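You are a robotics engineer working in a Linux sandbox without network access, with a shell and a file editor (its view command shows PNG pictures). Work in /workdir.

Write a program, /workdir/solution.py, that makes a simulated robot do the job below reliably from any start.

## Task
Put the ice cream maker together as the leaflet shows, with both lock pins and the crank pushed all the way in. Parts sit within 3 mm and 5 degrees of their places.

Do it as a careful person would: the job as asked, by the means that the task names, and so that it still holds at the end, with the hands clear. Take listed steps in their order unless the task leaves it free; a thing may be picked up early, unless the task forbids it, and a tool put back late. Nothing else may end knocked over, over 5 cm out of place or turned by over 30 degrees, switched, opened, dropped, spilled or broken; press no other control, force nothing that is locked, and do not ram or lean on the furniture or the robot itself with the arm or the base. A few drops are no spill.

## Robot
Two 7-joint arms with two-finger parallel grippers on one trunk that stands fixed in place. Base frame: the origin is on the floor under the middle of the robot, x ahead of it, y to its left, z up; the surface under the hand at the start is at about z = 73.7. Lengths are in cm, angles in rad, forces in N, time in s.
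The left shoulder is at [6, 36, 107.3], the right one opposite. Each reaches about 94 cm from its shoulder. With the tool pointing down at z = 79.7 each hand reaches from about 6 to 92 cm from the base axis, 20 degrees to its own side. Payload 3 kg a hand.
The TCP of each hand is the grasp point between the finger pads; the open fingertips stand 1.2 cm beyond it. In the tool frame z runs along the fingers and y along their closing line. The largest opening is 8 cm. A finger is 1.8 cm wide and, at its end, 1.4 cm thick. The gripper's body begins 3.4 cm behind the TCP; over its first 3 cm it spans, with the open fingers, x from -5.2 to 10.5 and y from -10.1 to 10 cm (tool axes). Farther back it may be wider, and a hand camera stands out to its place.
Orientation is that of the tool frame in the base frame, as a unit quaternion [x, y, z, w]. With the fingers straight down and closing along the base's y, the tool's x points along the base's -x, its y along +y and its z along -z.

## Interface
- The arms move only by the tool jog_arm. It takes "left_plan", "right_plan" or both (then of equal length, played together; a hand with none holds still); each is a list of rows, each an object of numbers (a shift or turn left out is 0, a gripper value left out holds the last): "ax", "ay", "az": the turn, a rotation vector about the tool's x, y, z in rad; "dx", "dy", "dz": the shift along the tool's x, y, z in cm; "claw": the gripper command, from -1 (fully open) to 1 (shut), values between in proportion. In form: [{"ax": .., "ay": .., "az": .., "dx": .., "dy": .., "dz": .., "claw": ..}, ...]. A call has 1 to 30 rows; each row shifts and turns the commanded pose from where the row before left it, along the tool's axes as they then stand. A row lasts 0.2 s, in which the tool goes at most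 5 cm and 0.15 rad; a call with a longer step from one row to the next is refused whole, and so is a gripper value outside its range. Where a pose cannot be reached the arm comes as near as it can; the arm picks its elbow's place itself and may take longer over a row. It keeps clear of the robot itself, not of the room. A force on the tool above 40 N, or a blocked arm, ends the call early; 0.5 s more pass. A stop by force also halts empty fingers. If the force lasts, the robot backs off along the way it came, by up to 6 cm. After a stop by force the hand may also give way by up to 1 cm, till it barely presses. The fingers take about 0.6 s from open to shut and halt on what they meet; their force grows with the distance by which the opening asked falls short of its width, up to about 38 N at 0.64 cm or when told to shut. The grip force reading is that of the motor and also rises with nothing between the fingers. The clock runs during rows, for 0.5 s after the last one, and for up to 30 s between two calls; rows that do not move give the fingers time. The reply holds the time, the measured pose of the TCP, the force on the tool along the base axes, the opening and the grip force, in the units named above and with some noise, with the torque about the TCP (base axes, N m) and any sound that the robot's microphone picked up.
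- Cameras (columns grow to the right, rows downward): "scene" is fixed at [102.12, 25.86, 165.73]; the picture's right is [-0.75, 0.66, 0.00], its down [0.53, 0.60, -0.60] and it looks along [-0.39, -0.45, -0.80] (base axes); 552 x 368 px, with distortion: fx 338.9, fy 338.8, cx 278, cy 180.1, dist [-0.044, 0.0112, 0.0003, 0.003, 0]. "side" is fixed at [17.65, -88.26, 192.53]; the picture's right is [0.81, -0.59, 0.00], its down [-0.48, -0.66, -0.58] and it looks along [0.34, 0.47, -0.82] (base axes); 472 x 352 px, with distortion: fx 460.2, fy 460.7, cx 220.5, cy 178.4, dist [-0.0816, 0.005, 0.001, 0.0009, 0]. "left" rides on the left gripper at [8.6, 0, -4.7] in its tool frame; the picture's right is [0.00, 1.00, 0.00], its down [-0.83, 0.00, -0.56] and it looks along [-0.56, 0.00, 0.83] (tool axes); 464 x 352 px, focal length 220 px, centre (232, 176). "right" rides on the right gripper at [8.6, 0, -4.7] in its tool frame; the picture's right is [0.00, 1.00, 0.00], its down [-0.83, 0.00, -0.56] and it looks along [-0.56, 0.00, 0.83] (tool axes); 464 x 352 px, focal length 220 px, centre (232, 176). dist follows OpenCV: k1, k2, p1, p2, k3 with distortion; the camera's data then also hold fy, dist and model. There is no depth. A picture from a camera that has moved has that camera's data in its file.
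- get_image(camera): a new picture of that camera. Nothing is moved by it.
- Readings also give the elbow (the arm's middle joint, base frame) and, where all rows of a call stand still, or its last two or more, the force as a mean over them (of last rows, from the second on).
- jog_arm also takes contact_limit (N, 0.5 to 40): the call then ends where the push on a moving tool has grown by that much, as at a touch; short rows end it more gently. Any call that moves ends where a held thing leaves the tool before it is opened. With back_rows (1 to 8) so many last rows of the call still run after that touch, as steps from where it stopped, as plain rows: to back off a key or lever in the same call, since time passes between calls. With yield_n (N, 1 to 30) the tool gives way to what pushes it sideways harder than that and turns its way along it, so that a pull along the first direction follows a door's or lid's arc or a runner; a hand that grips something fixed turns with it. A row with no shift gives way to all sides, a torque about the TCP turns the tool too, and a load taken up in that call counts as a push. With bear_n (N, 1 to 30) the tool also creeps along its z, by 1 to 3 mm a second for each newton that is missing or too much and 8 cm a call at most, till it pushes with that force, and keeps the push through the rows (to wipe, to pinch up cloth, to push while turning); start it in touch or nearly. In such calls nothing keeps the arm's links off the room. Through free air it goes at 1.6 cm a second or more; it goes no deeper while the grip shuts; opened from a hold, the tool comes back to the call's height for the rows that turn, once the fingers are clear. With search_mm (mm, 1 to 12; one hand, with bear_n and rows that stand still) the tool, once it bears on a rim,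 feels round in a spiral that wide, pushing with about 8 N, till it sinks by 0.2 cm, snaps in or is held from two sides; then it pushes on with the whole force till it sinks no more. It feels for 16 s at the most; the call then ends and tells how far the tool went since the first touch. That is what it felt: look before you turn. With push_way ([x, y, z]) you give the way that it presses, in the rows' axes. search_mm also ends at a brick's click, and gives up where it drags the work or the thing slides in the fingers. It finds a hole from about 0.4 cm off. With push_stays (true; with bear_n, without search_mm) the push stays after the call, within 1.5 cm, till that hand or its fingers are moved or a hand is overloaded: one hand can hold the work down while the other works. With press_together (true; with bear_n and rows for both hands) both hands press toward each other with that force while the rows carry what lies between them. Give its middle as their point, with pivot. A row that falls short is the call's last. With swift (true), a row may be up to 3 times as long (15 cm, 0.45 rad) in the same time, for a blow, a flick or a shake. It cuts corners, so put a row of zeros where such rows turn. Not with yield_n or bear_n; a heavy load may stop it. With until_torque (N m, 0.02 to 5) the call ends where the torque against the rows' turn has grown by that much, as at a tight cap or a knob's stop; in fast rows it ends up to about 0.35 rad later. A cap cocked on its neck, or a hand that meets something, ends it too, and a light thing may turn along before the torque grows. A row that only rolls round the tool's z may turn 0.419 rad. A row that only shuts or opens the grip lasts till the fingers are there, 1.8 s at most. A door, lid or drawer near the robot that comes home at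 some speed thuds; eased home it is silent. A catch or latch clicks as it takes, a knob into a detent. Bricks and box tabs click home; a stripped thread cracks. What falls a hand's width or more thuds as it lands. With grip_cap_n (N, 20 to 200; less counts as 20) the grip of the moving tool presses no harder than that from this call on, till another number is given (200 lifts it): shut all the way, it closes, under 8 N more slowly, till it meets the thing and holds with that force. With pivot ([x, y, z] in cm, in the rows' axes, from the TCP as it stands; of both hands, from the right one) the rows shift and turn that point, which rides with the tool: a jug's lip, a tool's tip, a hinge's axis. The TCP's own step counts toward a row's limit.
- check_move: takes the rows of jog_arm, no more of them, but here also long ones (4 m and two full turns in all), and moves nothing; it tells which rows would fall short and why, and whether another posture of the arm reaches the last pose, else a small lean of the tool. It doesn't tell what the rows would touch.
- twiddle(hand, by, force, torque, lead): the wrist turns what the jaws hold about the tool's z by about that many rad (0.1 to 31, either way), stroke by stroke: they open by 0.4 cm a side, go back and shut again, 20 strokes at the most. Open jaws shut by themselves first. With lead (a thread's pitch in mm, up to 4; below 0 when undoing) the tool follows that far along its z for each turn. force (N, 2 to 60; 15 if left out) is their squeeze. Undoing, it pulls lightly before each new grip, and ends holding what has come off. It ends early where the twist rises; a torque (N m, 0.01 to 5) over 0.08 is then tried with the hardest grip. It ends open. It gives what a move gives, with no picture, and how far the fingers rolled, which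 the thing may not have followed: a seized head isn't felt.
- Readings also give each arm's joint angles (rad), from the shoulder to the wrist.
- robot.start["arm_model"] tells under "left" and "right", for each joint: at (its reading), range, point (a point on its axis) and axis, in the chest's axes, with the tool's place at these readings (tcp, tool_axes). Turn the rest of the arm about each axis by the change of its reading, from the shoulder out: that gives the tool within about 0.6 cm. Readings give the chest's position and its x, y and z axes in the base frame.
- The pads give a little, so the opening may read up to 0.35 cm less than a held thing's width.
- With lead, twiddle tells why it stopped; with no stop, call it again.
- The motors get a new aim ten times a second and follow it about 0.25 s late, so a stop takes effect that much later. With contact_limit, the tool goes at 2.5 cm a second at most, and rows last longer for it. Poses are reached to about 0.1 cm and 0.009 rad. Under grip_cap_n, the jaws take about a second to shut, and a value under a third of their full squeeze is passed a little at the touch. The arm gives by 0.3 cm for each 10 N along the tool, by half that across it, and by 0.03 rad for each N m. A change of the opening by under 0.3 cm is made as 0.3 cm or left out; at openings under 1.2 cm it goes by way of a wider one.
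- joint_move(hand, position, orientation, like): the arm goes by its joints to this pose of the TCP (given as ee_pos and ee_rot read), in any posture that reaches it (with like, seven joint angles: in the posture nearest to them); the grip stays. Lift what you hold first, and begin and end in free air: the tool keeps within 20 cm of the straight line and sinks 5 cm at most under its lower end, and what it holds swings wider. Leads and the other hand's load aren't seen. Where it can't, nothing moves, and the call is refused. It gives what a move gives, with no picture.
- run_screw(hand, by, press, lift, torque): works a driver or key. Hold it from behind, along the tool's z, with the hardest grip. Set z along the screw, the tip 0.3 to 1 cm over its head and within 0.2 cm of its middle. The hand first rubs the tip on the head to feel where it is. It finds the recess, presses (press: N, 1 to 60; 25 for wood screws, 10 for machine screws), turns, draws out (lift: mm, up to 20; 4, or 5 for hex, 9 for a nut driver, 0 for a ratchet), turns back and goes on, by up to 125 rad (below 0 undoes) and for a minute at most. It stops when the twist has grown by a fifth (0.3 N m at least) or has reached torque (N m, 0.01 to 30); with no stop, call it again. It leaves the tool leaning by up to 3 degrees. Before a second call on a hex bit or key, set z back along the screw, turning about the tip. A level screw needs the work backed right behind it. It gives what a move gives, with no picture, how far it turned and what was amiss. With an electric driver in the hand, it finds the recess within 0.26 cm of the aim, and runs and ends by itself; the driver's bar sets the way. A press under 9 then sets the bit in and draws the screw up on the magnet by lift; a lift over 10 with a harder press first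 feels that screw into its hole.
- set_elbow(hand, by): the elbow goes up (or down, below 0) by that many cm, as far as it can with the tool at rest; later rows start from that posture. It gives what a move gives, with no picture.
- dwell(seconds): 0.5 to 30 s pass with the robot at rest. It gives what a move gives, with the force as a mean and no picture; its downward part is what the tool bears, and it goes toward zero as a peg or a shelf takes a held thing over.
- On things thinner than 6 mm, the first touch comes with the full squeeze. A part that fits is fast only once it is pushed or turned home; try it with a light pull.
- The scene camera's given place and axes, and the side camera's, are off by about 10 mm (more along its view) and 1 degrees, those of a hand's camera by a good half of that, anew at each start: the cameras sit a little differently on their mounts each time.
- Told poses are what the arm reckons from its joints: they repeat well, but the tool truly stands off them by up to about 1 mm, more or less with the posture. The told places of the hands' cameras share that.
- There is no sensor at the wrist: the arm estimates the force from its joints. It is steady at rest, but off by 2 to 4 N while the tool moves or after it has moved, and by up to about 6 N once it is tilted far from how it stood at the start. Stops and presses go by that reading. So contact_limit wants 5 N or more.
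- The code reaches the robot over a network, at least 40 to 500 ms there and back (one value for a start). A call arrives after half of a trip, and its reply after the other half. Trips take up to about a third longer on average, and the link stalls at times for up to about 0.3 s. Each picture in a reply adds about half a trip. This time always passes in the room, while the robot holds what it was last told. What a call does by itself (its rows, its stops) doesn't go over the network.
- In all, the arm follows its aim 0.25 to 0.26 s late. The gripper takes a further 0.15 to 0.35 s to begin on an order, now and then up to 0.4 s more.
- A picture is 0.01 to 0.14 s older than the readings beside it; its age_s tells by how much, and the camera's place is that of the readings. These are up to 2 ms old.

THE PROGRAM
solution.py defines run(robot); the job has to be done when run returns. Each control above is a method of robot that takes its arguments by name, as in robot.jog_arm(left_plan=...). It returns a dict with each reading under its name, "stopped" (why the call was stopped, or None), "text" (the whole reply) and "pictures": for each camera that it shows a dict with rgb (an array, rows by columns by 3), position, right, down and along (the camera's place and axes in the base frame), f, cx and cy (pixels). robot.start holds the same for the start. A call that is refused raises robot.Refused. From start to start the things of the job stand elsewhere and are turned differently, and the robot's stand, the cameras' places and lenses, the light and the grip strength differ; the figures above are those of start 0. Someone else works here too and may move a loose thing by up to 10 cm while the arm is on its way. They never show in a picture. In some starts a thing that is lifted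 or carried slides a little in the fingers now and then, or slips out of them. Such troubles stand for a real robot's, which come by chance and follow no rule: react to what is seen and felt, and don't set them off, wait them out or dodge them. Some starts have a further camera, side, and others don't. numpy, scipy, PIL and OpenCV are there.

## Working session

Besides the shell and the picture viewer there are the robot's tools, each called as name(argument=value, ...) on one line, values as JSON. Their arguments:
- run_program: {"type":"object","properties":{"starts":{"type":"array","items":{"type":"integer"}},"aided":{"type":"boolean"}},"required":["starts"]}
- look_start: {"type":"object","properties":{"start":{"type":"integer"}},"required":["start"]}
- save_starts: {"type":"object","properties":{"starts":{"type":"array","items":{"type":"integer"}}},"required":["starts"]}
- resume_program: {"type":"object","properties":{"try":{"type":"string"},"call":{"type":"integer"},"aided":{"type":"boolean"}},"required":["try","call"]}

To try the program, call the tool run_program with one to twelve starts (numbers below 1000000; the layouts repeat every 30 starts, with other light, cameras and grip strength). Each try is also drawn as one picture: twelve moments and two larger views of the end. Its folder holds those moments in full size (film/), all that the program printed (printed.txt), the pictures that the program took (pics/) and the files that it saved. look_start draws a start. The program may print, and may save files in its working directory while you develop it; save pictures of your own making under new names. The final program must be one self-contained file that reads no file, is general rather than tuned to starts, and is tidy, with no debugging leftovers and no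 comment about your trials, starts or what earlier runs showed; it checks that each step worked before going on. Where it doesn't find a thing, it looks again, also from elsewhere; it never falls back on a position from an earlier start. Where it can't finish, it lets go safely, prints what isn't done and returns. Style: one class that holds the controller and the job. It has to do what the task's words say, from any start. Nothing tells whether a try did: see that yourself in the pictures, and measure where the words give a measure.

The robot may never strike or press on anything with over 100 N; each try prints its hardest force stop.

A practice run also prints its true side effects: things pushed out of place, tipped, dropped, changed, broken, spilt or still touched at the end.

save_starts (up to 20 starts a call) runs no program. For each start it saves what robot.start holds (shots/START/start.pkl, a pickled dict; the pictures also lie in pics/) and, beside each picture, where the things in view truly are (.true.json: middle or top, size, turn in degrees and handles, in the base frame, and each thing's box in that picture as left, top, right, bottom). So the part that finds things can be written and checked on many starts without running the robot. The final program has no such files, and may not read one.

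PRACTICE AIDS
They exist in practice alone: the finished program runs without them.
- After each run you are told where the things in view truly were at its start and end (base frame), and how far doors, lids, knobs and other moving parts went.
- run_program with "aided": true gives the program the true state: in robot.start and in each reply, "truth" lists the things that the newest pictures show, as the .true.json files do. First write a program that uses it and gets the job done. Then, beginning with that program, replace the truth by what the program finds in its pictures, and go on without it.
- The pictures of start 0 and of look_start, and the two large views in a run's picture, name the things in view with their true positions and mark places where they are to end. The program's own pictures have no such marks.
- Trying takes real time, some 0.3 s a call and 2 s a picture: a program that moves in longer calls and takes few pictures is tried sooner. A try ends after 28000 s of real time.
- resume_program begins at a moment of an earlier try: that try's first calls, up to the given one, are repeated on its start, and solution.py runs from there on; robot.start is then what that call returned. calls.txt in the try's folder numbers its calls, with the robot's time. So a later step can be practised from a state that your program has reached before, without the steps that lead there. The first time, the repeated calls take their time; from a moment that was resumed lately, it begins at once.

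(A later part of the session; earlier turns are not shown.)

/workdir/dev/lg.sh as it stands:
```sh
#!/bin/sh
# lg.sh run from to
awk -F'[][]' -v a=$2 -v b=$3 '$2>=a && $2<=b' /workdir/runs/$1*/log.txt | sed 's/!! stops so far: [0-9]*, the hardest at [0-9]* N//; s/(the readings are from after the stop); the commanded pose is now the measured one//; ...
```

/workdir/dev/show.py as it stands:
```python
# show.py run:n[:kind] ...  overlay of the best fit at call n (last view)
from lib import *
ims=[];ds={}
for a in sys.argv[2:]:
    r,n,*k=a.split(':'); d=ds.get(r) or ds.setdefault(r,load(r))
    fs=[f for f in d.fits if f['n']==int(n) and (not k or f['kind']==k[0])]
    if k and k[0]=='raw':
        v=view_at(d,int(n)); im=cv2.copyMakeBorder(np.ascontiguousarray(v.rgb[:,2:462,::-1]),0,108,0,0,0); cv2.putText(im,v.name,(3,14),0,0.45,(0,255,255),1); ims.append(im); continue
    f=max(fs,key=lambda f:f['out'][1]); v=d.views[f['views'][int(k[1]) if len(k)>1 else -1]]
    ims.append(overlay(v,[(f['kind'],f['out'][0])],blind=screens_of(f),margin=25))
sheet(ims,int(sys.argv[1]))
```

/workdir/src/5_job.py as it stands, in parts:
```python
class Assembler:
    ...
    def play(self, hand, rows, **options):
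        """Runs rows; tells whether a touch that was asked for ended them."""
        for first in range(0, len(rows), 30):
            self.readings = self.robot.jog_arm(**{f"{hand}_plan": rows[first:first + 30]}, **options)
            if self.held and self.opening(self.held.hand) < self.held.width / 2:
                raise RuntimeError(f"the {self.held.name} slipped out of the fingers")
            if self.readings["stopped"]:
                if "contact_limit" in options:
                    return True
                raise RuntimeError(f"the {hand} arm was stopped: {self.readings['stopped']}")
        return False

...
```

run_program(starts=[180,181,182,183,184,185,186,187,188,189], aided=true)

```text
start 180: the program ran to its end; ended at 739 s after 395 calls; force stops 0; side effects: none; picture: runs/015_start180/film.png
truly, at the start (base frame, cm): ice cream tub middle [75.4, -29.1, 81.2], turned -2.0 degrees; cream can middle [75.6, 16.8, 79.6], turned 10.0 degrees; dasher middle [67.9, 4.5, 81.3], turned -121.0 degrees; can cover middle [88.8, 5.6, 75.4], turned 10.0 degrees; drive gear middle [80.3, -3.0, 74.8], turned -121.0 degrees; gear frame middle [70.5, -55.3, 77.1], turned -88.0 degrees; lock pin middle [53.1, -47.4, 75.0], turned -88.0 degrees; lock pin middle [53.3, -53.4, 75.0], turned -88.0 degrees; hand crank middle [58.3, -58.0, 75.2], turned -88.0 degrees; gear tray middle [62.1, -55.6, 74.3], turned -88.0 degrees; can tray middle [77.7, 6.2, 75.0], turned -121.0 degrees
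truly, at the end (base frame, cm): ice cream tub middle [59.2, -16.6, 81.2], turned -23.0 degrees; cream can middle [59.3, -16.5, 80.2], turned 16.0 degrees; dasher middle [59.3, -16.5, 82.3], turned -113.0 degrees; can cover middle [59.3, -16.6, 86.0], turned 17.0 degrees; drive gear middle [59.3, -16.6, 87.9], turned 150.0 degrees; gear frame middle [59.2, -16.5, 89.3], turned -23.0 degrees; lock pin middle [66.3, -20.5, 87.5], turned -23.0 degrees; lock pin middle [51.3, -14.5, 87.5], turned -22.0 degrees; hand crank middle [67.9, -20.2, 86.9], turned -22.0 degrees
cpu 90 pics 109 done 8

start 181: the program ran to its end; ended at 403 s after 214 calls; force stops 0; side effects: none; picture: runs/015_start181/film.png
truly, at the start (base frame, cm): ice cream tub middle [81.3, 16.5, 80.9], turned -102.0 degrees; cream can middle [61.5, 46.9, 79.3], turned -76.0 degrees; dasher middle [64.1, 34.6, 81.0], turned -76.0 degrees; can cover middle [73.0, 50.0, 75.2], turned 125.0 degrees; drive gear middle [78.2, 38.2, 74.5], turned -76.0 degrees; gear frame middle [90.8, -12.5, 76.8], turned -71.0 degrees; lock pin middle [71.8, -9.9, 74.7], turned -71.0 degrees; lock pin middle [73.7, -15.6, 74.7], turned -71.0 degrees; hand crank middle [79.8, -18.6, 74.9], turned -71.0 degrees; gear tray middle [82.7, -15.2, 74.1], turned -71.0 degrees; can tray middle [69.8, 42.8, 74.7], turned -76.0 degrees
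truly, at the end (base frame, cm): ice cream tub middle [81.3, 16.5, 80.9], turned -102.0 degrees; cream can middle [81.3, 16.5, 79.9], turned -152.0 degrees; dasher middle [81.3, 16.6, 82.0], turned -12.0 degrees; can cover middle [81.4, 16.5, 85.8], turned 171.0 degrees; drive gear middle [81.3, 16.5, 87.6], turned -27.0 degrees; gear frame middle [90.8, -12.5, 76.8], turned -71.0 degrees; lock pin middle [71.8, -9.9, 74.7], turned -71.0 degrees; lock pin middle [73.7, -15.6, 74.7], turned -71.0 degrees; hand crank middle [79.8, -18.6, 74.9], turned -71.0 degrees
[190] frame: there is no hold to move the tub by
[198] frame: there is no hold to move the tub by
[205] frame: there is no hold to move the tub by
[212] frame: there is no hold to move the tub by
[214] Stopped: the frame could not be fitted. Not done: frame, pin 1, pin 2, crank
cpu 74 pics 70 done 4

start 182: the program ran to its end; ended at 786 s after 365 calls; force stops 0; side effects: none; picture: runs/015_start182/film.png
truly, at the start (base frame, cm): ice cream tub middle [76.1, -14.1, 81.8], turned -180.0 degrees; cream can middle [72.7, 19.9, 80.2], turned 171.0 degrees; dasher middle [72.0, 8.3, 81.9], turned -108.0 degrees; can cover middle [89.5, 15.3, 76.1], turned -108.0 degrees; drive gear middle [85.8, 3.9, 75.4], turned -108.0 degrees; gear frame middle [73.7, -48.9, 77.7], turned 63.0 degrees; lock pin middle [57.6, -34.0, 75.6], turned -104.0 degrees; lock pin middle [56.2, -39.8, 75.6], turned -104.0 degrees; hand crank middle [59.7, -45.6, 75.8], turned -104.0 degrees; can tray middle [81.1, 12.2, 75.6], turned -108.0 degrees; gear tray middle [64.0, -44.3, 75.0], turned -104.0 degrees
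truly, at the end (base frame, cm): ice cream tub middle [63.3, -7.5, 81.8], turned -35.0 degrees; cream can middle [63.2, -7.5, 80.8], turned -159.0 degrees; dasher middle [63.1, -7.5, 82.9], turned -125.0 degrees; can cover middle [63.1, -7.5, 86.7], turned 128.0 degrees; drive gear middle [63.1, -7.4, 88.5], turned -84.0 degrees; gear frame middle [63.2, -7.5, 89.9], turned -35.0 degrees; lock pin middle [53.2, -9.9, 75.0], turned -2.0 degrees; lock pin middle [69.3, -12.9, 88.2], turned -35.0 degrees; hand crank middle [59.7, -45.6, 75.8], turned -104.0 degrees
[341] pin 2: no hand can get at the pin 2
[352] pin 2: no hand can get at the pin 2
[363] pin 2: no hand can get at the pin 2
[365] Stopped: the pin 2 could not be fitted. Not done: pin 2, crank
cpu 87 pics 104 done 6

start 183: the program ran to its end; ended at 1070 s after 552 calls; force stops 0; side effects: icecream pin0 on the floor; picture: runs/015_start183/film.png
truly, at the start (base frame, cm): ice cream tub middle [79.1, -10.1, 82.1], turned 63.0 degrees; cream can middle [77.7, 28.5, 80.5], turned -97.0 degrees; dasher middle [75.6, 16.2, 82.2], turned -97.0 degrees; can cover middle [88.2, 25.0, 76.4], turned 173.0 degrees; drive gear middle [90.0, 14.4, 75.7], turned -97.0 degrees; gear frame middle [76.6, -48.8, 77.8], turned 94.0 degrees; lock pin middle [64.4, -27.2, 75.9], turned -104.0 degrees; lock pin middle [63.0, -33.0, 75.9], turned -104.0 degrees; hand crank middle [66.5, -38.9, 76.1], turned -104.0 degrees; can tray middle [83.9, 21.7, 76.0], turned -97.0 degrees
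truly, at the end (base frame, cm): ice cream tub middle [66.6, -7.7, 82.1], turned -50.0 degrees; cream can middle [66.5, -7.6, 81.1], turned -129.0 degrees; dasher middle [66.5, -7.6, 83.2], turned -141.0 degrees; can cover middle [66.6, -7.6, 87.0], turned 98.0 degrees; drive gear middle [66.6, -7.8, 88.8], turned -88.0 degrees; gear frame middle [66.6, -7.7, 90.2], turned -51.0 degrees; lock pin middle [45.2, 12.0, 1.4], turned 159.0 degrees; lock pin middle [71.0, -14.6, 88.5], turned -50.0 degrees; hand crank middle [66.5, -38.8, 76.1], turned -104.0 degrees
[83] can: the can slipped out of the fingers
[493] pin 2: the pin 2 is nowhere to be seen
[521] pin 2: the pin 2 is nowhere to be seen
[549] pin 2: the pin 2 is nowhere to be seen
[551] Stopped: the pin 2 could not be fitted. Not done: pin 2, crank
cpu 111 pics 169 done 6

start 184: the program ran to its end; ended at 663 s after 298 calls; force stops 0; side effects: none; picture: runs/015_start184/film.png
truly, at the start (base frame, cm): ice cream tub middle [81.5, 12.7, 80.9], turned -9.0 degrees; cream can middle [70.2, 49.3, 79.3], turned 122.0 degrees; dasher middle [70.0, 38.2, 81.0], turned -106.0 degrees; can cover middle [82.8, 46.7, 75.1], turned 65.0 degrees; drive gear middle [84.0, 34.2, 74.5], turned -106.0 degrees; gear frame middle [86.0, -21.6, 76.8], turned -116.0 degrees; lock pin middle [69.1, -7.7, 74.7], turned -97.0 degrees; lock pin middle [68.4, -13.6, 74.7], turned -97.0 degrees; hand crank middle [72.7, -19.0, 74.9], turned -97.0 degrees; gear tray middle [76.8, -17.1, 74.0], turned -97.0 degrees
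truly, at the end (base frame, cm): ice cream tub middle [66.7, 11.7, 80.9], turned -40.0 degrees; cream can middle [66.8, 11.8, 79.9], turned 146.0 degrees; dasher middle [66.8, 11.8, 82.0], turned -125.0 degrees; can cover middle [66.8, 11.9, 85.7], turned -30.0 degrees; drive gear middle [66.8, 11.8, 87.6], turned -178.0 degrees; gear frame middle [66.6, 11.7, 89.0], turned -40.0 degrees; lock pin middle [73.2, 5.1, 74.1], turned -90.0 degrees; lock pin middle [68.4, -13.7, 74.7], turned -97.0 degrees; hand crank middle [72.7, -19.0, 74.9], turned -97.0 degrees
[274] pin 1: no hand can get at the pin 1
[285] pin 1: no hand can get at the pin 1
[296] pin 1: no hand can get at the pin 1
[298] Stopped: the pin 1 could not be fitted. Not done: pin 1, pin 2, crank
cpu 84 pics 93 done 5

start 185: the program ran to its end; ended at 942 s after 426 calls; force stops 0; side effects: icecream pin1 is still touched; picture: runs/015_start185/film.png
truly, at the start (base frame, cm): ice cream tub middle [70.5, 29.1, 81.0], turned -88.0 degrees; cream can middle [47.6, 65.5, 79.4], turned -23.0 degrees; dasher middle [53.3, 52.9, 81.1], turned -77.0 degrees; can cover middle [64.0, 68.2, 75.2], turned 102.0 degrees; drive gear middle [67.4, 56.1, 74.6], turned -77.0 degrees; gear frame middle [82.8, 0.9, 76.9], turned -85.0 degrees; lock pin middle [64.9, 7.7, 74.8], turned -85.0 degrees; lock pin middle [65.5, 1.8, 74.8], turned -85.0 degrees; hand crank middle [70.7, -2.6, 75.0], turned -85.0 degrees; gear tray middle [74.3, 0.1, 74.1], turned -85.0 degrees; can tray middle [59.2, 60.9, 74.8], turned -77.0 degrees
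truly, at the end (base frame, cm): ice cream tub middle [58.4, 25.5, 81.0], turned -62.0 degrees; cream can middle [58.4, 25.6, 80.0], turned -84.0 degrees; dasher middle [58.3, 25.6, 82.1], turned -62.0 degrees; can cover middle [58.4, 25.6, 85.8], turned 96.0 degrees; drive gear middle [58.3, 25.6, 87.7], turned -103.0 degrees; gear frame middle [58.3, 25.5, 89.1], turned -61.0 degrees; lock pin middle [61.4, 17.9, 87.3], turned -62.0 degrees; lock pin middle [37.9, -42.0, 109.3], turned -80.0 degrees; hand crank middle [70.7, -2.6, 75.0], turned -85.0 degrees
[314] pin 2: the pin 2 slipped out of the fingers
[367] pin 2: the pin 2 is nowhere to be seen
[395] pin 2: the pin 2 is nowhere to be seen
[423] pin 2: the pin 2 is nowhere to be seen
[425] Stopped: the pin 2 could not be fitted. Not done: pin 2, crank
cpu 98 pics 132 done 6

start 186: the program ran to its end; ended at 575 s after 314 calls; force stops 0; side effects: none; picture: runs/015_start186/film.png
truly, at the start (base frame, cm): ice cream tub middle [76.8, 13.8, 81.3], turned -116.0 degrees; cream can middle [63.6, 43.9, 79.7], turned 123.0 degrees; dasher middle [67.2, 34.9, 81.4], turned -70.0 degrees; can cover middle [72.9, 51.7, 75.6], turned -77.0 degrees; drive gear middle [80.8, 39.9, 74.9], turned -70.0 degrees; gear frame middle [83.5, -23.1, 77.2], turned 71.0 degrees; lock pin middle [66.7, -11.1, 75.1], turned -92.0 degrees; lock pin middle [66.4, -17.1, 75.1], turned -92.0 degrees; hand crank middle [71.1, -22.1, 75.3], turned -92.0 degrees; gear tray middle [75.0, -19.9, 74.5], turned -92.0 degrees; can tray middle [72.0, 43.6, 75.1], turned -70.0 degrees
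truly, at the end (base frame, cm): ice cream tub middle [62.7, 7.1, 81.3], turned -52.0 degrees; cream can middle [62.8, 7.1, 80.3], turned 159.0 degrees; dasher middle [62.8, 7.1, 82.4], turned -51.0 degrees; can cover middle [62.8, 7.1, 86.2], turned -99.0 degrees; drive gear middle [62.8, 7.1, 88.0], turned -118.0 degrees; gear frame middle [83.5, -23.1, 77.2], turned 71.0 degrees; lock pin middle [66.7, -11.1, 75.1], turned -92.0 degrees; lock pin middle [66.4, -17.1, 75.1], turned -92.0 degrees; hand crank middle [71.1, -22.1, 75.3], turned -92.0 degrees
[60] can: the can is no longer where it was
[255] gear: the gear is nowhere to be seen
[283] gear: the gear is nowhere to be seen
[311] gear: the gear is nowhere to be seen
[313] Stopped: the gear could not be fitted. Not done: gear, frame, pin 1, pin 2, crank
cpu 85 pics 114 done 3

start 187: the program ran to its end; ended at 812 s after 419 calls; force stops 0; side effects: none; picture: runs/015_start187/film.png
truly, at the start (base frame, cm): ice cream tub middle [79.8, 14.0, 82.2], turned -42.0 degrees; cream can middle [65.2, 48.8, 80.6], turned 55.0 degrees; dasher middle [68.9, 35.9, 82.3], turned -82.0 degrees; can cover middle [83.5, 49.4, 76.4], turned -46.0 degrees; drive gear middle [83.2, 37.9, 75.8], turned -82.0 degrees; gear frame middle [81.5, -18.9, 78.1], turned -61.0 degrees; lock pin middle [63.6, -10.7, 76.0], turned -82.0 degrees; lock pin middle [64.4, -16.7, 76.0], turned -82.0 degrees; hand crank middle [69.9, -20.7, 76.2], turned -82.0 degrees; can tray middle [75.4, 43.4, 76.0], turned -82.0 degrees; gear tray middle [73.4, -17.9, 75.3], turned -82.0 degrees
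truly, at the end (base frame, cm): ice cream tub middle [63.5, 8.7, 82.2], turned -36.0 degrees; cream can middle [63.5, 8.9, 81.2], turned 50.0 degrees; dasher middle [63.5, 8.8, 83.3], turned -127.0 degrees; can cover middle [63.5, 8.8, 87.0], turned -141.0 degrees; drive gear middle [63.5, 8.7, 88.9], turned -109.0 degrees; gear frame middle [63.5, 8.7, 90.3], turned -36.0 degrees; lock pin middle [69.5, 3.2, 88.5], turned -38.0 degrees; lock pin middle [56.3, 12.6, 88.5], turned -35.0 degrees; hand crank middle [71.2, 3.2, 87.9], turned -36.0 degrees
[159] gear: the gear is no longer where it was
[256] pin 1: the pin 1 slipped out of the fingers
cpu 93 pics 119 done 8

start 188: the program ran to its end; ended at 472 s after 242 calls; force stops 0; side effects: none; picture: runs/015_start188/film.png
truly, at the start (base frame, cm): ice cream tub middle [77.0, 20.2, 82.6], turned 69.0 degrees; cream can middle [63.7, 57.5, 81.0], turned -97.0 degrees; dasher middle [61.6, 45.1, 82.7], turned -97.0 degrees; can cover middle [80.0, 55.4, 76.8], turned 31.0 degrees; drive gear middle [76.0, 43.3, 76.2], turned -97.0 degrees; gear frame middle [83.3, -11.9, 78.5], turned -92.0 degrees; lock pin middle [66.4, -2.9, 76.4], turned -92.0 degrees; lock pin middle [66.2, -8.9, 76.4], turned -92.0 degrees; hand crank middle [70.9, -13.8, 76.6], turned -92.0 degrees; gear tray middle [74.8, -11.6, 75.7], turned -92.0 degrees
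truly, at the end (base frame, cm): ice cream tub middle [77.0, 20.2, 82.6], turned 69.0 degrees; cream can middle [77.0, 20.3, 81.6], turned -146.0 degrees; dasher middle [76.9, 20.3, 83.7], turned -111.0 degrees; can cover middle [77.0, 20.1, 87.4], turned 12.0 degrees; drive gear middle [77.0, 20.3, 89.3], turned -117.0 degrees; gear frame middle [83.3, -11.9, 78.5], turned -92.0 degrees; lock pin middle [66.4, -2.9, 76.4], turned -92.0 degrees; lock pin middle [66.2, -8.9, 76.4], turned -92.0 degrees; hand crank middle [70.9, -13.8, 76.6], turned -92.0 degrees
[115] cover: the cover is no longer where it was
[218] frame: there is no hold to move the tub by
[226] frame: there is no hold to move the tub by
[233] frame: there is no hold to move the tub by
[240] frame: there is no hold to move the tub by
[242] Stopped: the frame could not be fitted. Not done: frame, pin 1, pin 2, crank
cpu 77 pics 78 done 4

start 189: the program ran to its end; ended at 772 s after 428 calls; force stops 0; side effects: none; picture: runs/015_start189/film.png
truly, at the start (base frame, cm): ice cream tub middle [78.0, 4.8, 80.8], turned 100.0 degrees; cream can middle [69.8, 37.3, 79.2], turned 108.0 degrees; dasher middle [71.6, 26.7, 80.9], turned -85.0 degrees; can cover middle [83.4, 42.6, 75.1], turned -9.0 degrees; drive gear middle [86.0, 28.1, 74.4], turned -85.0 degrees; gear frame middle [84.8, -25.0, 76.7], turned -75.0 degrees; lock pin middle [65.9, -21.2, 74.6], turned -75.0 degrees; lock pin middle [67.5, -27.0, 74.6], turned -75.0 degrees; hand crank middle [73.4, -30.4, 74.8], turned -75.0 degrees; can tray middle [78.4, 33.9, 74.7], turned -85.0 degrees; gear tray middle [76.6, -27.2, 74.0], turned -75.0 degrees
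truly, at the end (base frame, cm): ice cream tub middle [65.5, 2.3, 80.8], turned -63.0 degrees; cream can middle [65.5, 2.3, 79.8], turned 107.0 degrees; dasher middle [65.5, 2.3, 81.9], turned -153.0 degrees; can cover middle [65.5, 2.2, 85.7], turned -72.0 degrees; drive gear middle [65.5, 2.3, 87.5], turned -122.0 degrees; gear frame middle [65.4, 2.4, 88.9], turned -63.0 degrees; lock pin middle [68.0, -5.4, 87.2], turned -63.0 degrees; lock pin middle [61.0, 9.1, 87.2], turned -61.0 degrees; hand crank middle [69.7, -6.1, 86.5], turned -63.0 degrees
[180] gear: the gear is no longer where it was
cpu 98 pics 121 done 8
```

```bash
cd /workdir; grep -v '    \. ' runs/015_start180/log.txt | cut -c1-170 | tail -62
```

```text
[201] ATTEMPT frame t=385.8
[206]   refit ok frame n=1 v=2 share 0.64 moved 0.15 err [-0.02 -0.02 -0.11] yaw -0.2 tilt 0.7/0
[207]   grip frame right [0.  0.  4.2] lean [ 0.  1. -0.] roll 39 strain 0.0
[210]   refit ok frame n=1 v=1 share 0.64 moved 0.10 err [ 0.07  0.01 -0.13] yaw -0.3 tilt 0.6/0
[212]   refit ok frame n=1 v=1 share 0.63 moved 0.10 err [-0.01  0.04 -0.11] yaw -0.3 tilt 0.6/0
[218]   held frame n=1 v=1 share 0.59 moved 0.14 err [ 0.02 -0.03 -0.05] yaw -0.4 tilt 0.4/0 inhand [-0.01 -0.01  4.18]
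[221]   held frame n=1 v=1 share 0.64 moved 0.36 err [-0.01 -0.03 -0.02] yaw -0.7 tilt 2.8/4 inhand [-0.13 -0.1   4.51]
[223]   held frame n=1 v=1 share 0.63 moved 0.04 err [ 0.02  0.03 -0.06] yaw 0.1 tilt 0.5/1 inhand [-0.12 -0.07  4.51]
[223]   refit ok tub n=1 v=2 share 0.51 moved 0.13 err [-0.02 -0.04 -0.03] yaw 0.3 tilt 0.3/0
[225]   held frame n=1 v=1 share 0.61 moved 0.05 err [-0.04  0.03 -0.03] yaw -0.0 tilt 0.8/2 inhand [-0.14 -0.11  4.52]
[228]   release short 0.04
[235]   refit ok tub n=1 v=2 share 0.52 moved 0.09 err [-0.02  0.01 -0.11] yaw 0.3 tilt 0.3/0
[235]   refit ok frame n=2 v=2 share 0.64 moved 0.12 err [-0.01 -0.05 -0.03] yaw 0.4 tilt 1.8/0
[235] INSPECT frame True [0.06 0.06 2.1 ] [-0.07 -0.15  0.06]
[235] ATTEMPT pin 1 t=443.7
[239]   refit ok pin n=1 v=2 share 0.47 moved 0.12 err [-0.03 -0.03 -0.19] yaw -0.4 tilt 0.2/0
[240]   grip pin 1 right [ 0.   -1.5   0.62] lean [  0. -10.   0.] roll -29 strain 0.1
[243]   refit ok pin n=1 v=1 share 0.53 moved 0.04 err [-0.    0.01 -0.2 ] yaw 0.4 tilt 0.2/0
[245]   refit ok pin n=1 v=1 share 0.57 moved 0.10 err [ 0.09  0.04 -0.17] yaw 0.5 tilt 0.1/0
[252]   held pin n=31 v=1 share 0.43 moved 0.25 err [ 0.33 -0.04  0.23] yaw -0.3 tilt 15.1/0 inhand [-1.32 -0.    0.96]
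[259]   refit ok framed tub n=1 v=1 share 0.46 moved 0.12 at [ 59.07 -16.55  82.85]
[266]   held pin n=1 v=1 share 0.43 moved 0.03 err [ 0.07 -0.   -0.08] yaw -0.6 tilt 15.0/15 inhand [-1.29 -0.    0.94]
[268]   held pin n=1 v=1 share 0.48 moved 0.05 err [ 0.03  0.05 -0.06] yaw 0.3 tilt 14.9/11 inhand [-1.24 -0.    0.96]
[268]   refit ok framed tub n=1 v=2 share 0.54 moved 0.32 at [ 59.24 -16.82  82.85]
[270]   held pin n=1 v=1 share 0.43 moved 0.01 err [ 0.02  0.02 -0.1 ] yaw 0.1 tilt 14.5/11 inhand [-1.23 -0.    0.94]
[277]   release short -0.52
[285]   refit ok framed tub n=1 v=2 share 0.55 moved 0.22 at [ 59.4  -16.7   82.79]
[285]   refit ok pin n=2 v=2 share 0.58 moved 0.52 err [ 0.06 -0.06 -0.09] yaw 0.9 tilt 14.9/10
[285] INSPECT pin 1 True [-0.03  0.01  0.85] [-0.01  0.03 -0.01]
[285] ATTEMPT pin 2 t=532.6
[289]   refit ok pin n=1 v=2 share 0.53 moved 0.05 err [-0.07 -0.01 -0.13] yaw -0.0 tilt 0.1/0
[290]   grip pin 2 right [ 0.   -1.5   0.62] lean [  0. -10.   0.] roll -22 strain 0.1
[293]   refit ok pin n=1 v=1 share 0.48 moved 0.03 err [-0.04 -0.02 -0.13] yaw 0.2 tilt 0.1/0
[295]   refit ok pin n=1 v=1 share 0.57 moved 0.06 err [ 0.    0.02 -0.12] yaw 0.3 tilt 0.1/0
[302]   held pin n=31 v=1 share 0.39 moved 0.26 err [ 0.4  -0.1   0.19] yaw -2.4 tilt 16.8/1 inhand [-1.42  0.02  0.82]
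[309]   refit ok framed tub n=1 v=1 share 0.54 moved 0.15 at [ 59.41 -16.59  82.89]
[315]   held pin n=1 v=1 share 0.34 moved 0.03 err [-0.03 -0.04 -0.08] yaw -0.6 tilt 15.1/11 inhand [-1.4   0.    0.85]
[317]   held pin n=1 v=1 share 0.37 moved 0.01 err [ 0.05  0.   -0.08] yaw -0.2 tilt 15.2/11 inhand [-1.39  0.01  0.85]
[317]   refit ok framed tub n=1 v=2 share 0.54 moved 0.20 at [ 59.34 -16.78  82.87]
[319]   held pin n=1 v=1 share 0.35 moved 0.05 err [ 0.03 -0.06 -0.07] yaw -0.7 tilt 15.4/11 inhand [-1.35  0.01  0.82]
[325]   release short -0.61
[333]   refit ok framed tub n=1 v=2 share 0.54 moved 0.37 at [ 59.42 -16.41  82.86]
[333]   refit ok pin n=2 v=2 share 0.52 moved 0.34 err [ 0.06 -0.07 -0.03] yaw -1.7 tilt 0.6/8
[333] INSPECT pin 2 True [0.27 0.17 1.75] [ 0.19 -0.27  0.05]
[333] ATTEMPT crank t=617.1
[337]   refit ok crank n=1 v=2 share 0.63 moved 0.08 err [-0.11 -0.03 -0.2 ] yaw 0.2 tilt 90.6/0
[338]   grip crank right [ 0.32 -0.49 -1.75] lean [-0. -9.  0.] roll -19 strain 0.1
[341]   refit ok crank n=1 v=1 share 0.64 moved 0.02 err [-0.09 -0.02 -0.19] yaw -0.1 tilt 90.6/0
[343]   refit ok crank n=1 v=1 share 0.59 moved 0.16 err [-0.07  0.03 -0.06] yaw -0.3 tilt 90.1/0
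[349]   held crank n=1 v=1 share 0.50 moved 0.14 err [ 0.05 -0.03 -0.2 ] yaw 0.2 tilt 88.8/0 inhand [-1.81  0.29  0.83]
[354]   refit ok framed tub n=1 v=1 share 0.39 moved 0.08 at [ 59.35 -16.46  82.85]
[360]   held crank n=1 v=1 share 0.59 moved 0.18 err [-0.08 -0.14  0.06] yaw -0.2 tilt 91.3/1 inhand [-1.66  0.32  0.73]
[362]   held crank n=1 v=1 share 0.59 moved 0.02 err [-0.08 -0.14 -0.  ] yaw 0.4 tilt 89.8/1 inhand [-1.66  0.33  0.72]
[362]   refit ok framed tub n=1 v=2 share 0.54 moved 0.16 at [ 59.48 -16.53  82.89]
[364]   held crank n=1 v=1 share 0.59 moved 0.04 err [-0.06 -0.1  -0.  ] yaw -0.3 tilt 89.7/0 inhand [-1.67  0.3   0.72]
[371]   release short -0.81
[378]   refit ok framed tub n=1 v=2 share 0.51 moved 0.33 at [ 59.2  -16.72  82.88]
[378]   refit ok crank n=35 v=2 share 0.58 moved 0.25 err [-0.03 -0.11 -0.06] yaw -0.0 tilt 46.1/44
[378] INSPECT crank True [-0.23  0.09  0.34] [-0.23 -0.06 -0.07]
[394]   refit ok framed tub n=1 v=2 share 0.52 moved 0.15 at [ 59.21 -16.57  82.85]
[394]   refit ok crank n=35 v=2 share 0.53 moved 0.29 err [ 0.11 -0.   -0.24] yaw -1.3 tilt 1.2/88
[394] INSPECT crank True [-0.12  0.26  0.83] [-0.12  0.1  -0.24]
```

View /workdir/runs/015_start180/film.png

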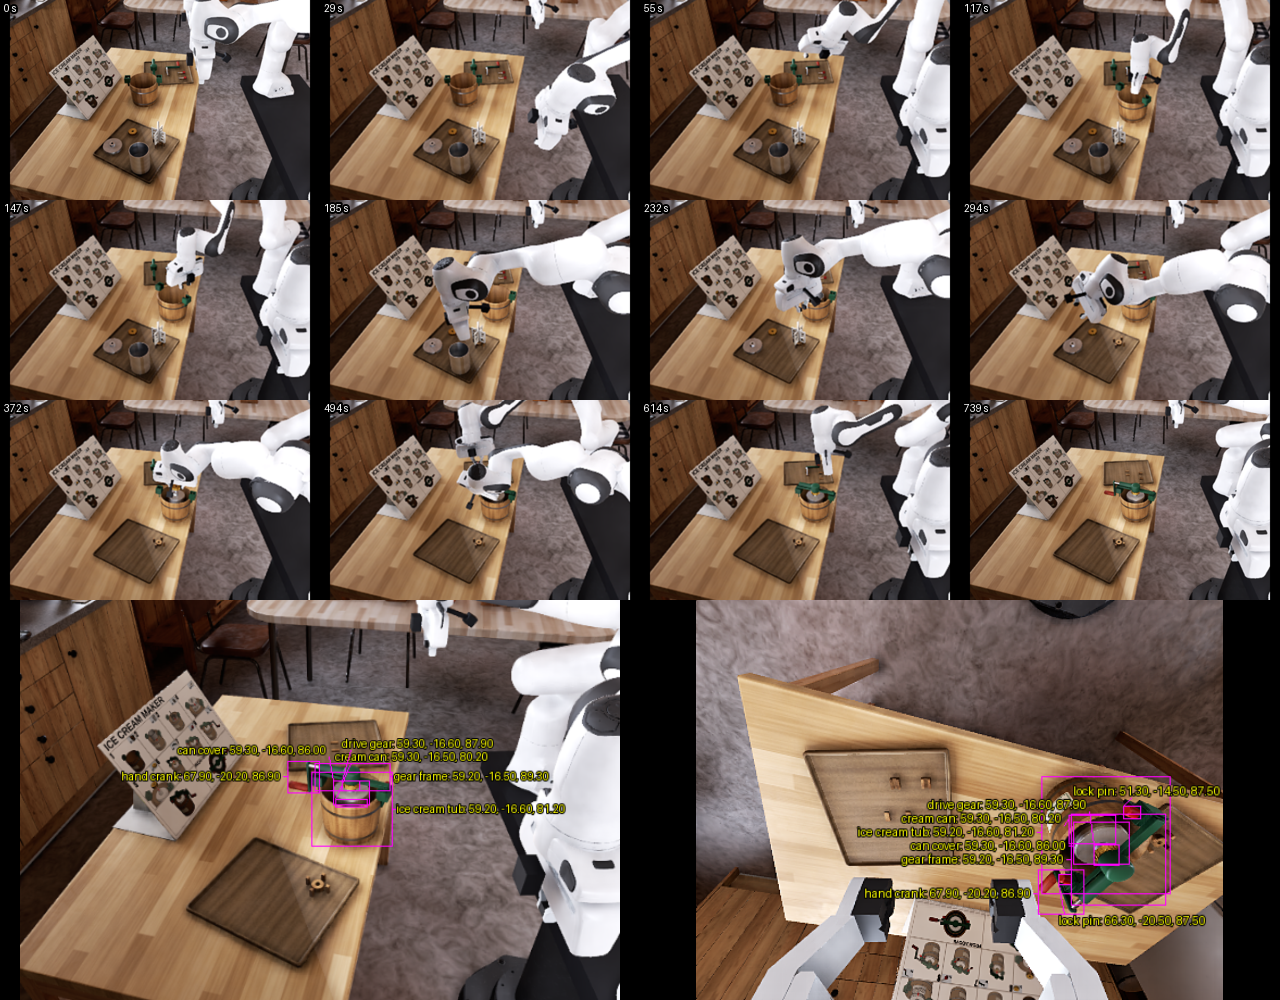

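```bash
cd /workdir && for r in 180 182 183 184; do echo == $r; grep -E 'push_in>feel|push_home|unbrace|push_in>release|INSPECT (pin|crank)|PRINT|brace>settle|aim>settle' runs/015_start$r/log.txt | grep -v lower_in | sed 's/!! stops so far: [0-9]*, the hardest at [0-9]* N//; s/(the readings are from after the stop); the commanded pose is now the measured one//; s/  */ /g; s/contact_limit/cl/; s/push_in>//' | cut -c1-230 | head -48; done
```

```text
== 180
[261] . l brace>settle>move 2 t 485.9 [ 67.83 -15.92 88.37] F [2. 3. 0.] w 0.0 22.8 
[262] . l brace>settle 1 t 486.7 [ 67.85 -16.01 88.55] F [2. 4. 0.] w 0.0 22.7 
[263] . l brace>settle 1 t 487.5 [ 67.71 -16.14 88.45] F [2. 4. 0.] w 0.0 22.8 
[271] . r aim>settle>move 1 t 500.4 [ 64.5 -26.16 88.2 ] F [ 0. -1. -1.] w 1.46 33.4 
[272] . r aim>settle 1 t 501.2 [ 64.62 -26.16 88.19] F [ 0. -1. -1.] w 1.46 32.8 
[273] . r feel 17 t 505.2 [ 65.27 -24.34 88.19] F [-3. -6. 0.] w 1.46 33.1 {'cl': 16} Fo [ 2. 2. -0.] [67.6, -16.21, 88.45] 
[274] . r push_home>feel 8 t 507.4 [ 65.93 -22.67 88.2 ] F [-1. -4. 1.] w 1.46 33.4 {'cl': 24} Fo [ 2. 2. -0.] [67.6, -16.21, 88.45] 
[275] . r push_home>feel 26 t 510.3 [ 66.22 -22.21 88.27] F [ 1. -1. 0.] w 1.46 33.0 {'cl': 12} Fo [1. 1. 0.] [67.81, -15.91, 88.43] !! stopped in row 12 (right hand): the force on the tool changed by as much as was asked; the com
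[276] . r push_home>move 1 t 511.2 [ 66.18 -22.23 88.24] F [4. 0. 1.] w 1.46 33.2 Fo [0. 1. 1.] [67.82, -15.91, 88.44] 
[277] . l unbrace>move 4 t 512.6 [ 68.36 -14.6 88.38] F [ 0. -1. 0.] w 0.0 22.7 Fo [ 3. -0. 1.] [66.18, -22.24, 88.24] 
[278] . r release>set_fingers 1 t 513.8 [ 66.08 -22.24 88.22] F [0. 0. 1.] w 2.47 0.1 Fo [ 1. -2. 0.] [68.35, -14.61, 88.37] 
[279] . r release>move 5 t 515.4 [ 66.55 -24.11 91.97] F [-0. -1. -1.] w 2.47 0.1 Fo [ 1. -2. 0.] [68.35, -14.62, 88.37] 
[285] INSPECT pin 1 True [-0.03 0.01 0.85] [-0.01 0.03 -0.01]
[311] . l brace>settle>move 2 t 572.3 [ 52.85 -10.78 88.47] F [1. 0. 1.] w 0.0 22.4 
[312] . l brace>settle 1 t 573.1 [ 52.76 -10.68 88.46] F [ 1. -0. 2.] w 0.0 22.9 
[320] . r aim>settle>move 1 t 586.1 [ 49.31 -20.82 87.91] F [-0. -1. -0.] w 1.48 33.5 
[321] . r feel 17 t 590.1 [ 49.88 -19.01 87.96] F [-3. -7. -0.] w 1.48 32.8 {'cl': 16} Fo [0. 2. 0.] [52.78, -10.64, 88.47] 
[322] . r push_home>feel 8 t 592.3 [ 50.43 -17.3 87.98] F [ -2. -11. 2.] w 1.48 32.8 {'cl': 24} Fo [1. 4. 1.] [52.81, -10.58, 88.5] 
[323] . r push_home>feel 25 t 594.9 [ 50.64 -16.64 88. ] F [-1. -3. 0.] w 1.48 32.7 {'cl': 12} Fo [-0. 4. 2.] [53.0, -10.27, 88.55] !! stopped in row 10 (right hand): the force on the tool changed by as much as was asked; the comm
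[324] . r push_home>move 1 t 595.7 [ 50.65 -16.65 88. ] F [ 0. -2. -1.] w 1.48 32.9 Fo [-1. 4. 2.] [52.99, -10.27, 88.55] 
[325] . l unbrace>move 4 t 597.1 [53.47 -8.92 88.51] F [-0. 0. 1.] w 0.0 22.4 Fo [ 0. -3. -1.] [50.66, -16.68, 88.0] 
[326] . r release>set_fingers 1 t 598.1 [ 50.66 -16.69 88. ] F [ 1. -3. -0.] w 2.5 0.0 Fo [-0. 0. 1.] [53.48, -8.92, 88.52] 
[327] . r release>move 5 t 599.7 [ 49.16 -17.97 91.78] F [-1. -2. -1.] w 2.5 0.1 Fo [0. 0. 1.] [53.48, -8.93, 88.51] 
[333] INSPECT pin 2 True [0.27 0.17 1.75] [ 0.19 -0.27 0.05]
[356] . l brace>settle>move 2 t 652.0 [ 48.91 -12.27 88.78] F [-1. -3. 1.] w 0.0 22.7 
[357] . l brace>settle 1 t 652.8 [ 48.91 -12.39 88.77] F [-1. -3. 1.] w 0.0 22.8 
[358] . l brace>settle 1 t 653.6 [ 49.01 -12.39 88.65] F [-1. -3. 1.] w 0.0 22.9 
[365] . r aim>settle>move 1 t 662.6 [ 75.54 -24.67 91.22] F [ 1. -1. -1.] w 0.78 33.1 
[366] . r aim>settle 1 t 663.4 [ 75.62 -24.65 91.33] F [ 1. -1. -2.] w 0.78 33.0 
[367] . r feel 17 t 667.5 [ 73.97 -24.19 91.51] F [11. -5. 0.] w 0.78 32.6 {'cl': 16} Fo [-3. -2. -0.] [48.92, -12.36, 88.66] 
[368] . r push_home>feel 20 t 672.0 [ 69.42 -22.51 91.59] F [12. -6. -2.] w 0.78 33.0 {'cl': 24} Fo [-7. -0. -1.] [48.78, -12.33, 88.65] 
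[369] . r push_home>feel 26 t 675.4 [ 68.48 -22.35 91.86] F [ 6. -3. -3.] w 0.78 33.0 {'cl': 12} Fo [-2. -2. -0.] [48.5, -12.36, 88.55] !! stopped in row 14 (right hand): the force on the tool changed by as much as was asked; the 
[370] . r push_home>move 1 t 676.3 [ 68.48 -22.34 91.86] F [ 6. -3. -3.] w 0.78 33.2 Fo [-2. -2. 0.] [48.48, -12.35, 88.55] 
[371] . l unbrace>move 4 t 677.7 [ 47.16 -11.82 88.59] F [-1. -2. -1.] w 0.0 22.2 Fo [ 6. -3. -2.] [68.48, -22.35, 91.86] 
[372] . r release>set_fingers 1 t 679.1 [ 68.49 -22.39 91.89] F [ 1. -2. -1.] w 1.77 0.2 Fo [-2. -1. -1.] [47.06, -11.84, 88.57] 
[373] . r release>move 5 t 680.7 [ 68.9 -23.12 95.75] F [-1. -0. 0.] w 1.77 0.1 Fo [-1. -2. -0.] [47.06, -11.85, 88.56] 
[378] INSPECT crank True [-0.23 0.09 0.34] [-0.23 -0.06 -0.07]
[394] INSPECT crank True [-0.12 0.26 0.83] [-0.12 0.1 -0.24]
== 182
[256] . l brace>settle>move 2 t 543.6 [71.91 -9.61 88.87] F [ 1. -0. -2.] w 0.0 28.7 
[257] . l brace>settle 1 t 544.7 [71.86 -9.64 88.84] F [ 2. 0. -2.] w 0.0 28.5 
[265] . r aim>settle>move 1 t 560.0 [ 66.2 -18.33 88.77] F [-0. -0. -0.] w 1.48 36.9 
[266] . r feel 17 t 564.3 [ 67.36 -16.75 88.75] F [-2. -3. -1.] w 1.48 37.1 {'cl': 16} Fo [-0. 2. -4.] [71.81, -9.66, 88.82] 
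[267] . r push_home>feel 8 t 566.8 [ 68.4 -15.25 88.76] F [-2. -5. 0.] w 1.48 37.1 {'cl': 24} Fo [-0. 2. -4.] [71.81, -9.66, 88.83] 
[268] . r push_home>feel 26 t 569.4 [ 68.74 -15.02 88.73] F [ 1. -3. 2.] w 1.48 37.3 {'cl': 12} Fo [-1. 1. -5.] [72.03, -9.33, 88.87] !! stopped in row 8 (right hand): the force on the tool changed by as much as was asked; the com
[269] . r push_home>move 1 t 570.5 [ 68.73 -15.02 88.72] F [ 2. -3. 1.] w 1.48 36.6 Fo [-1. 0. -5.] [72.03, -9.33, 88.85] 
[270] . l unbrace>move 4 t 572.2 [72.94 -8.15 88.8 ] F [-1. -2. -1.] w 0.0 28.7 Fo [ 2. -3. 0.] [68.73, -15.02, 88.71] 
[271] . r release>set_fingers 1 t 573.5 [ 68.59 -14.91 88.61] F [ 1. -2. -0.] w 2.48 0.1 Fo [-1. -2. -1.] [72.92, -8.17, 88.79] 
[272] . r release>move 5 t 575.4 [ 68.59 -16.75 92.53] F [-1. 1. -2.] w 2.48 0.0 Fo [-1. -2. -1.] [72.91, -8.18, 88.79] 
[278] INSPECT pin 1 True [-0.2 0.15 0.49] [-0.09 0.2 0.12]
[305] . l brace>settle>move 2 t 646.9 [58.67 -0.61 88.87] F [-0. 1. -3.] w 0.0 28.4 
[313] . r aim>settle>move 1 t 663.3 [52.71 -9.63 88.92] F [-1. -1. -1.] w 1.48 36.9 
[314] . r aim>settle 1 t 664.4 [52.71 -9.77 88.79] F [-1. -0. -1.] w 1.48 36.5 
[315] . r aim>settle 1 t 665.5 [52.61 -9.72 88.89] F [-0. -0. -1.] w 1.48 36.5 
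[316] . r feel 17 t 669.8 [53.54 -8.32 88.72] F [-10. -11. -2.] w 1.48 37.2 {'cl': 16} Fo [ 4. 5. -3.] [59.01, -0.22, 88.96] 
[317] . r push_home>feel 9 t 672.5 [54.85 -6.29 88.85] F [-4. -4. -0.] w 1.48 37.2 {'cl': 24} Fo [ 3. 5. -2.] [58.77, -0.5, 88.86] 
[318] . r push_home>feel 26 t 675.0 [55.05 -5.92 88.82] F [-2. -3. -0.] w 1.48 37.3 {'cl': 12} Fo [ 1. 1. -2.] [58.93, -0.26, 88.92] !! stopped in row 8 (right hand): the force on the tool changed by as much as was asked; the comm
[319] . r push_home>move 1 t 676.2 [55.05 -5.94 88.73] F [-1. -3. -1.] w 1.48 36.9 Fo [ 1. 1. -2.] [58.92, -0.26, 88.93] 
[320] . l unbrace>move 4 t 677.9 [59.64 0.9 88.83] F [-2. -1. -2.] w 0.0 28.8 Fo [-1. -3. -1.] [55.05, -5.94, 88.73] 
[321] . r release>set_fingers 1 t 679.5 [55.04 -5.94 88.73] F [-2. -3. -1.] w 2.48 0.1 Fo [-2. -1. -2.] [59.65, 0.9, 88.83] 
[322] . r release>move 5 t 681.4 [52.88 -7.61 92.29] F [-0. -2. -1.] w 2.48 0.1 Fo [-2. -1. -3.] [59.65, 0.89, 88.82] !! heard: thud
[328] INSPECT pin 2 False [-0.75 0.05 0.32] [-0.06 0.75 0.01]
[341] PRINT pin 2: no hand can get at the pin 2
[352] PRINT pin 2: no hand can get at the pin 2
[363] PRINT pin 2: no hand can get at the pin 2
[365] PRINT Stopped: the pin 2 could not be fitted. Not done: pin 2, crank
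== 183
[83] PRINT can: the can slipped out of the fingers
[307] . l brace>settle>move 2 t 573.7 [74.65 -8.47 89.39] F [-1. 2. -0.] w 0.0 22.0 
[315] . r aim>settle>move 1 t 586.5 [ 70.44 -18.6 89.57] F [-0. -1. 1.] w 1.47 27.8 
[316] . r feel 17 t 590.5 [ 71.22 -17.16 89.59] F [ -4. -10. 2.] w 1.47 28.2 {'cl': 16} Fo [ 1. 4. -2.] [74.76, -8.29, 89.42] 
[317] . r push_home>feel 9 t 593.5 [ 72.15 -15.77 89.77] F [ -7. -19. 9.] w 1.49 28.2 {'cl': 24} Fo [ 4. 11. -1.] [75.01, -7.89, 89.49] 
[318] . r push_home>feel 25 t 597.9 [ 72.97 -13.86 89.65] F [ 1. -3. 1.] w 1.5 28.3 {'cl': 12} Fo [-1. 4. -1.] [74.88, -8.05, 89.44] !! stopped in row 17 (right hand): the force on the tool changed by as much as was asked; the com
[319] . r push_home>move 1 t 598.7 [ 72.97 -13.88 89.65] F [ 1. -2. 1.] w 1.5 27.7 Fo [-1. 4. -1.] [74.88, -8.06, 89.44] 
[320] . l unbrace>move 4 t 600.1 [75.47 -6.82 89.42] F [-2. 0. -1.] w 0.0 22.1 Fo [ 1. -2. 1.] [72.95, -13.9, 89.65] 
[321] . r release>set_fingers 1 t 601.3 [ 72.93 -13.86 89.64] F [-0. -2. 1.] w 2.51 0.0 Fo [-2. 0. -1.] [75.46, -6.83, 89.43] !! heard: thud
[322] . r release>move 5 t 602.9 [ 73.59 -14.86 93.44] F [-2. 1. 1.] w 2.51 0.1 Fo [-1. 1. -1.] [75.47, -6.82, 89.41] 
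[328] INSPECT pin 1 False [-1.67 0.33 0.25] [0.32 1.67 0.07]
[377] . l brace>settle>move 2 t 711.0 [74.93 -8.81 89.38] F [-1. 2. -1.] w 0.0 21.9 
[378] . l brace>settle 1 t 711.9 [74.87 -8.9 89.42] F [-0. 2. -1.] w 0.0 22.2 
[385] . r aim>settle>move 1 t 722.2 [ 70.17 -18.44 89.27] F [-0. -1. 3.] w 1.46 28.3 
[386] . r feel 17 t 726.3 [ 71.15 -16.81 89.27] F [-3. -7. 4.] w 1.46 27.3 {'cl': 16} Fo [-0. 3. -1.] [74.97, -8.87, 89.45] 
[387] . r push_home>feel 8 t 728.5 [ 71.92 -15.26 89.28] F [-6. -6. 4.] w 1.46 27.9 {'cl': 24} Fo [ 0. 4. -0.] [74.96, -8.87, 89.45] 
[388] . r push_home>feel 26 t 732.8 [ 72.77 -14.18 89.33] F [ 1. -2. 2.] w 1.47 27.1 {'cl': 12} Fo [1. 5. 1.] [75.25, -8.36, 89.5] !! stopped in row 18 (right hand): the force on the tool changed by as much as was asked; the comma
[389] . r push_home>move 1 t 733.6 [ 72.77 -14.18 89.33] F [ 1. -2. 2.] w 1.47 28.1 Fo [1. 4. 1.] [75.25, -8.37, 89.49] 
[390] . l unbrace>move 4 t 735.1 [75.91 -7.11 89.51] F [-1. 2. -2.] w 0.0 21.5 Fo [ 1. -1. 2.] [72.77, -14.18, 89.33] 
[391] . r release>set_fingers 1 t 736.3 [ 72.77 -14.18 89.33] F [ 1. -1. 2.] w 2.46 0.1 Fo [-1. 2. -2.] [75.9, -7.12, 89.51] 
[392] . r release>move 5 t 737.9 [ 72.95 -16.1 93.15] F [-1. -0. 3.] w 2.46 0.0 Fo [-0. 2. -2.] [75.9, -7.13, 89.5] 
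[398] INSPECT pin 1 True [-0.1 0.15 0.26] [-0.04 0.1 0.14]
[444] . l brace>settle>move 2 t 846.7 [63.73 0.52 89.08] F [-0. 1. 0.] w 0.0 21.8 
[445] . l brace>settle 1 t 847.5 [63.78 0.52 89.24] F [-1. 1. 1.] w 0.0 22.2 
[446] . l brace>settle 1 t 848.4 [63.77 0.54 89.13] F [-2. 1. 1.] w 0.0 21.9 
[454] . r aim>settle>move 1 t 860.6 [55.15 -6.6 89.53] F [0. 0. 1.] w 1.47 27.9 
[455] . r feel 17 t 864.7 [56.42 -5.47 89.53] F [-7. -6. 2.] w 1.47 28.0 {'cl': 16} Fo [ 3. 3. -1.] [63.95, 0.74, 89.18] 
[456] . r push_home>feel 8 t 866.9 [57.83 -4.14 89.64] F [-14. -9. 8.] w 1.5 27.9 {'cl': 24} Fo [8. 8. 0.] [64.26, 1.05, 89.27] 
[457] . r push_home>feel 26 t 872.8 [59.19 -3.02 89.51] F [-8. -5. 2.] w 1.49 27.8 {'cl': 12} Fo [ 5. 6. -1.] [64.02, 0.85, 89.2] 
[458] . r push_home>move 1 t 873.6 [59.19 -3.02 89.51] F [-8. -5. 2.] w 1.49 28.1 Fo [ 5. 6. -1.] [64.02, 0.85, 89.2] 
[459] . l unbrace>move 4 t 875.0 [64.86 1.53 89.15] F [-1. 2. 0.] w 0.0 22.3 Fo [-5. -4. 2.] [59.25, -2.92, 89.55] 
[460] . r release>set_fingers 1 t 876.5 [59.23 -2.9 89.53] F [-0. -3. 1.] w 2.5 0.1 Fo [-1. 2. 0.] [64.87, 1.52, 89.15] !! heard: thud, thud, thud
[461] . r release>move 5 t 878.1 [58.25 -2.65 93.42] F [-0. -0. 2.] w 2.5 0.1 Fo [-1. 2. 0.] [64.87, 1.52, 89.14] !! heard: thud
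[467] INSPECT pin 2 False [-1.83 0.08 0.12] [-0.08 1.83 0. ]
[493] PRINT pin 2: the pin 2 is nowhere to be seen
[521] PRINT pin 2: the pin 2 is nowhere to be seen
[549] PRINT pin 2: the pin 2 is nowhere to be seen
[551] PRINT Stopped: the pin 2 could not be fitted. Not done: pin 2, crank
== 184
[240] . l brace>settle>move 2 t 525.9 [74.5 9.26 88.09] F [-0. 1. -1.] w 0.0 26.8 
[247] . r aim>settle>move 1 t 539.3 [67.08 0.98 87.71] F [-1. 0. 2.] w 1.47 35.0 
[248] . r aim>settle 1 t 540.4 [67.18 0.82 87.7 ] F [-2. 0. 1.] w 1.47 35.5 
[249] . r feel 17 t 544.7 [68.45 2.04 87.5 ] F [-7. -7. -1.] w 1.47 35.0 {'cl': 16} Fo [4. 7. 0.] [74.76, 9.63, 88.22] 
[250] . r push_home>feel 8 t 547.1 [69.96 3.76 87.78] F [-2. -3. 3.] w 1.47 35.0 {'cl': 24} Fo [ 2. 4. -2.] [74.58, 9.35, 88.16] 
[251] . r push_home>feel 25 t 550.0 [70.58 4.29 87.8 ] F [-2. -3. 3.] w 1.47 35.3 {'cl': 12} Fo [ 1. 4. -1.] [74.76, 9.61, 88.19] !! stopped in row 10 (right hand): the force on the tool changed by as much as was asked; the comman
[252] . r push_home>move 1 t 551.1 [70.58 4.29 87.8 ] F [-2. -3. 3.] w 1.47 34.6 Fo [ 0. 4. -1.] [74.76, 9.61, 88.2] 
[253] . l unbrace>move 4 t 552.8 [75.7 10.62 88.18] F [-1. 2. -0.] w 0.0 27.3 Fo [-1. -3. 3.] [70.57, 4.29, 87.8] 
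[254] . r release>set_fingers 1 t 554.1 [70.49 4.4 87.68] F [-0. 0. 2.] w 2.48 0.0 Fo [-1. 2. -0.] [75.71, 10.62, 88.19] 
[255] . r release>move 5 t 556.0 [69.33 1.73 91.24] F [-1. 1. 0.] w 2.48 0.0 Fo [-1. 2. -1.] [75.71, 10.62, 88.18] !! heard: thud
[261] INSPECT pin 1 False [-1.09 0.22 0.1 ] [0.19 1.09 0.12]
[274] PRINT pin 1: no hand can get at the pin 1
[285] PRINT pin 1: no hand can get at the pin 1
[296] PRINT pin 1: no hand can get at the pin 1
[298] PRINT Stopped: the pin 1 could not be fitted. Not done: pin 1, pin 2, crank
```

```bash
cd /workdir && for a in "182 295 316" "183 296 316" "183 435 455" "184 230 249"; do echo == $a; sh dev/lg.sh $a 150 | grep -v '] \. '; done; export OMP_NUM_THREADS=1 OPENBLAS_NUM_THREADS=1; cd dev; python show.py 3 015_start182:312:pin 015_start183:314:pin 015_start184:246:pin 015_start182:312:raw 015_start183:314:raw 015_start184:246:raw
```

```text
== 182 295 316
== 183 296 316
== 183 435 455
== 184 230 249awk: fatal: cannot open file `/workdir/runs/182*/log.txt' for reading: No such file or directory
awk: fatal: cannot open file `/workdir/runs/183*/log.txt' for reading: No such file or directory
awk: fatal: cannot open file `/workdir/runs/183*/log.txt' for reading: No such file or directory
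awk: fatal: cannot open file `/workdir/runs/184*/log.txt' for reading: No such file or directory
```

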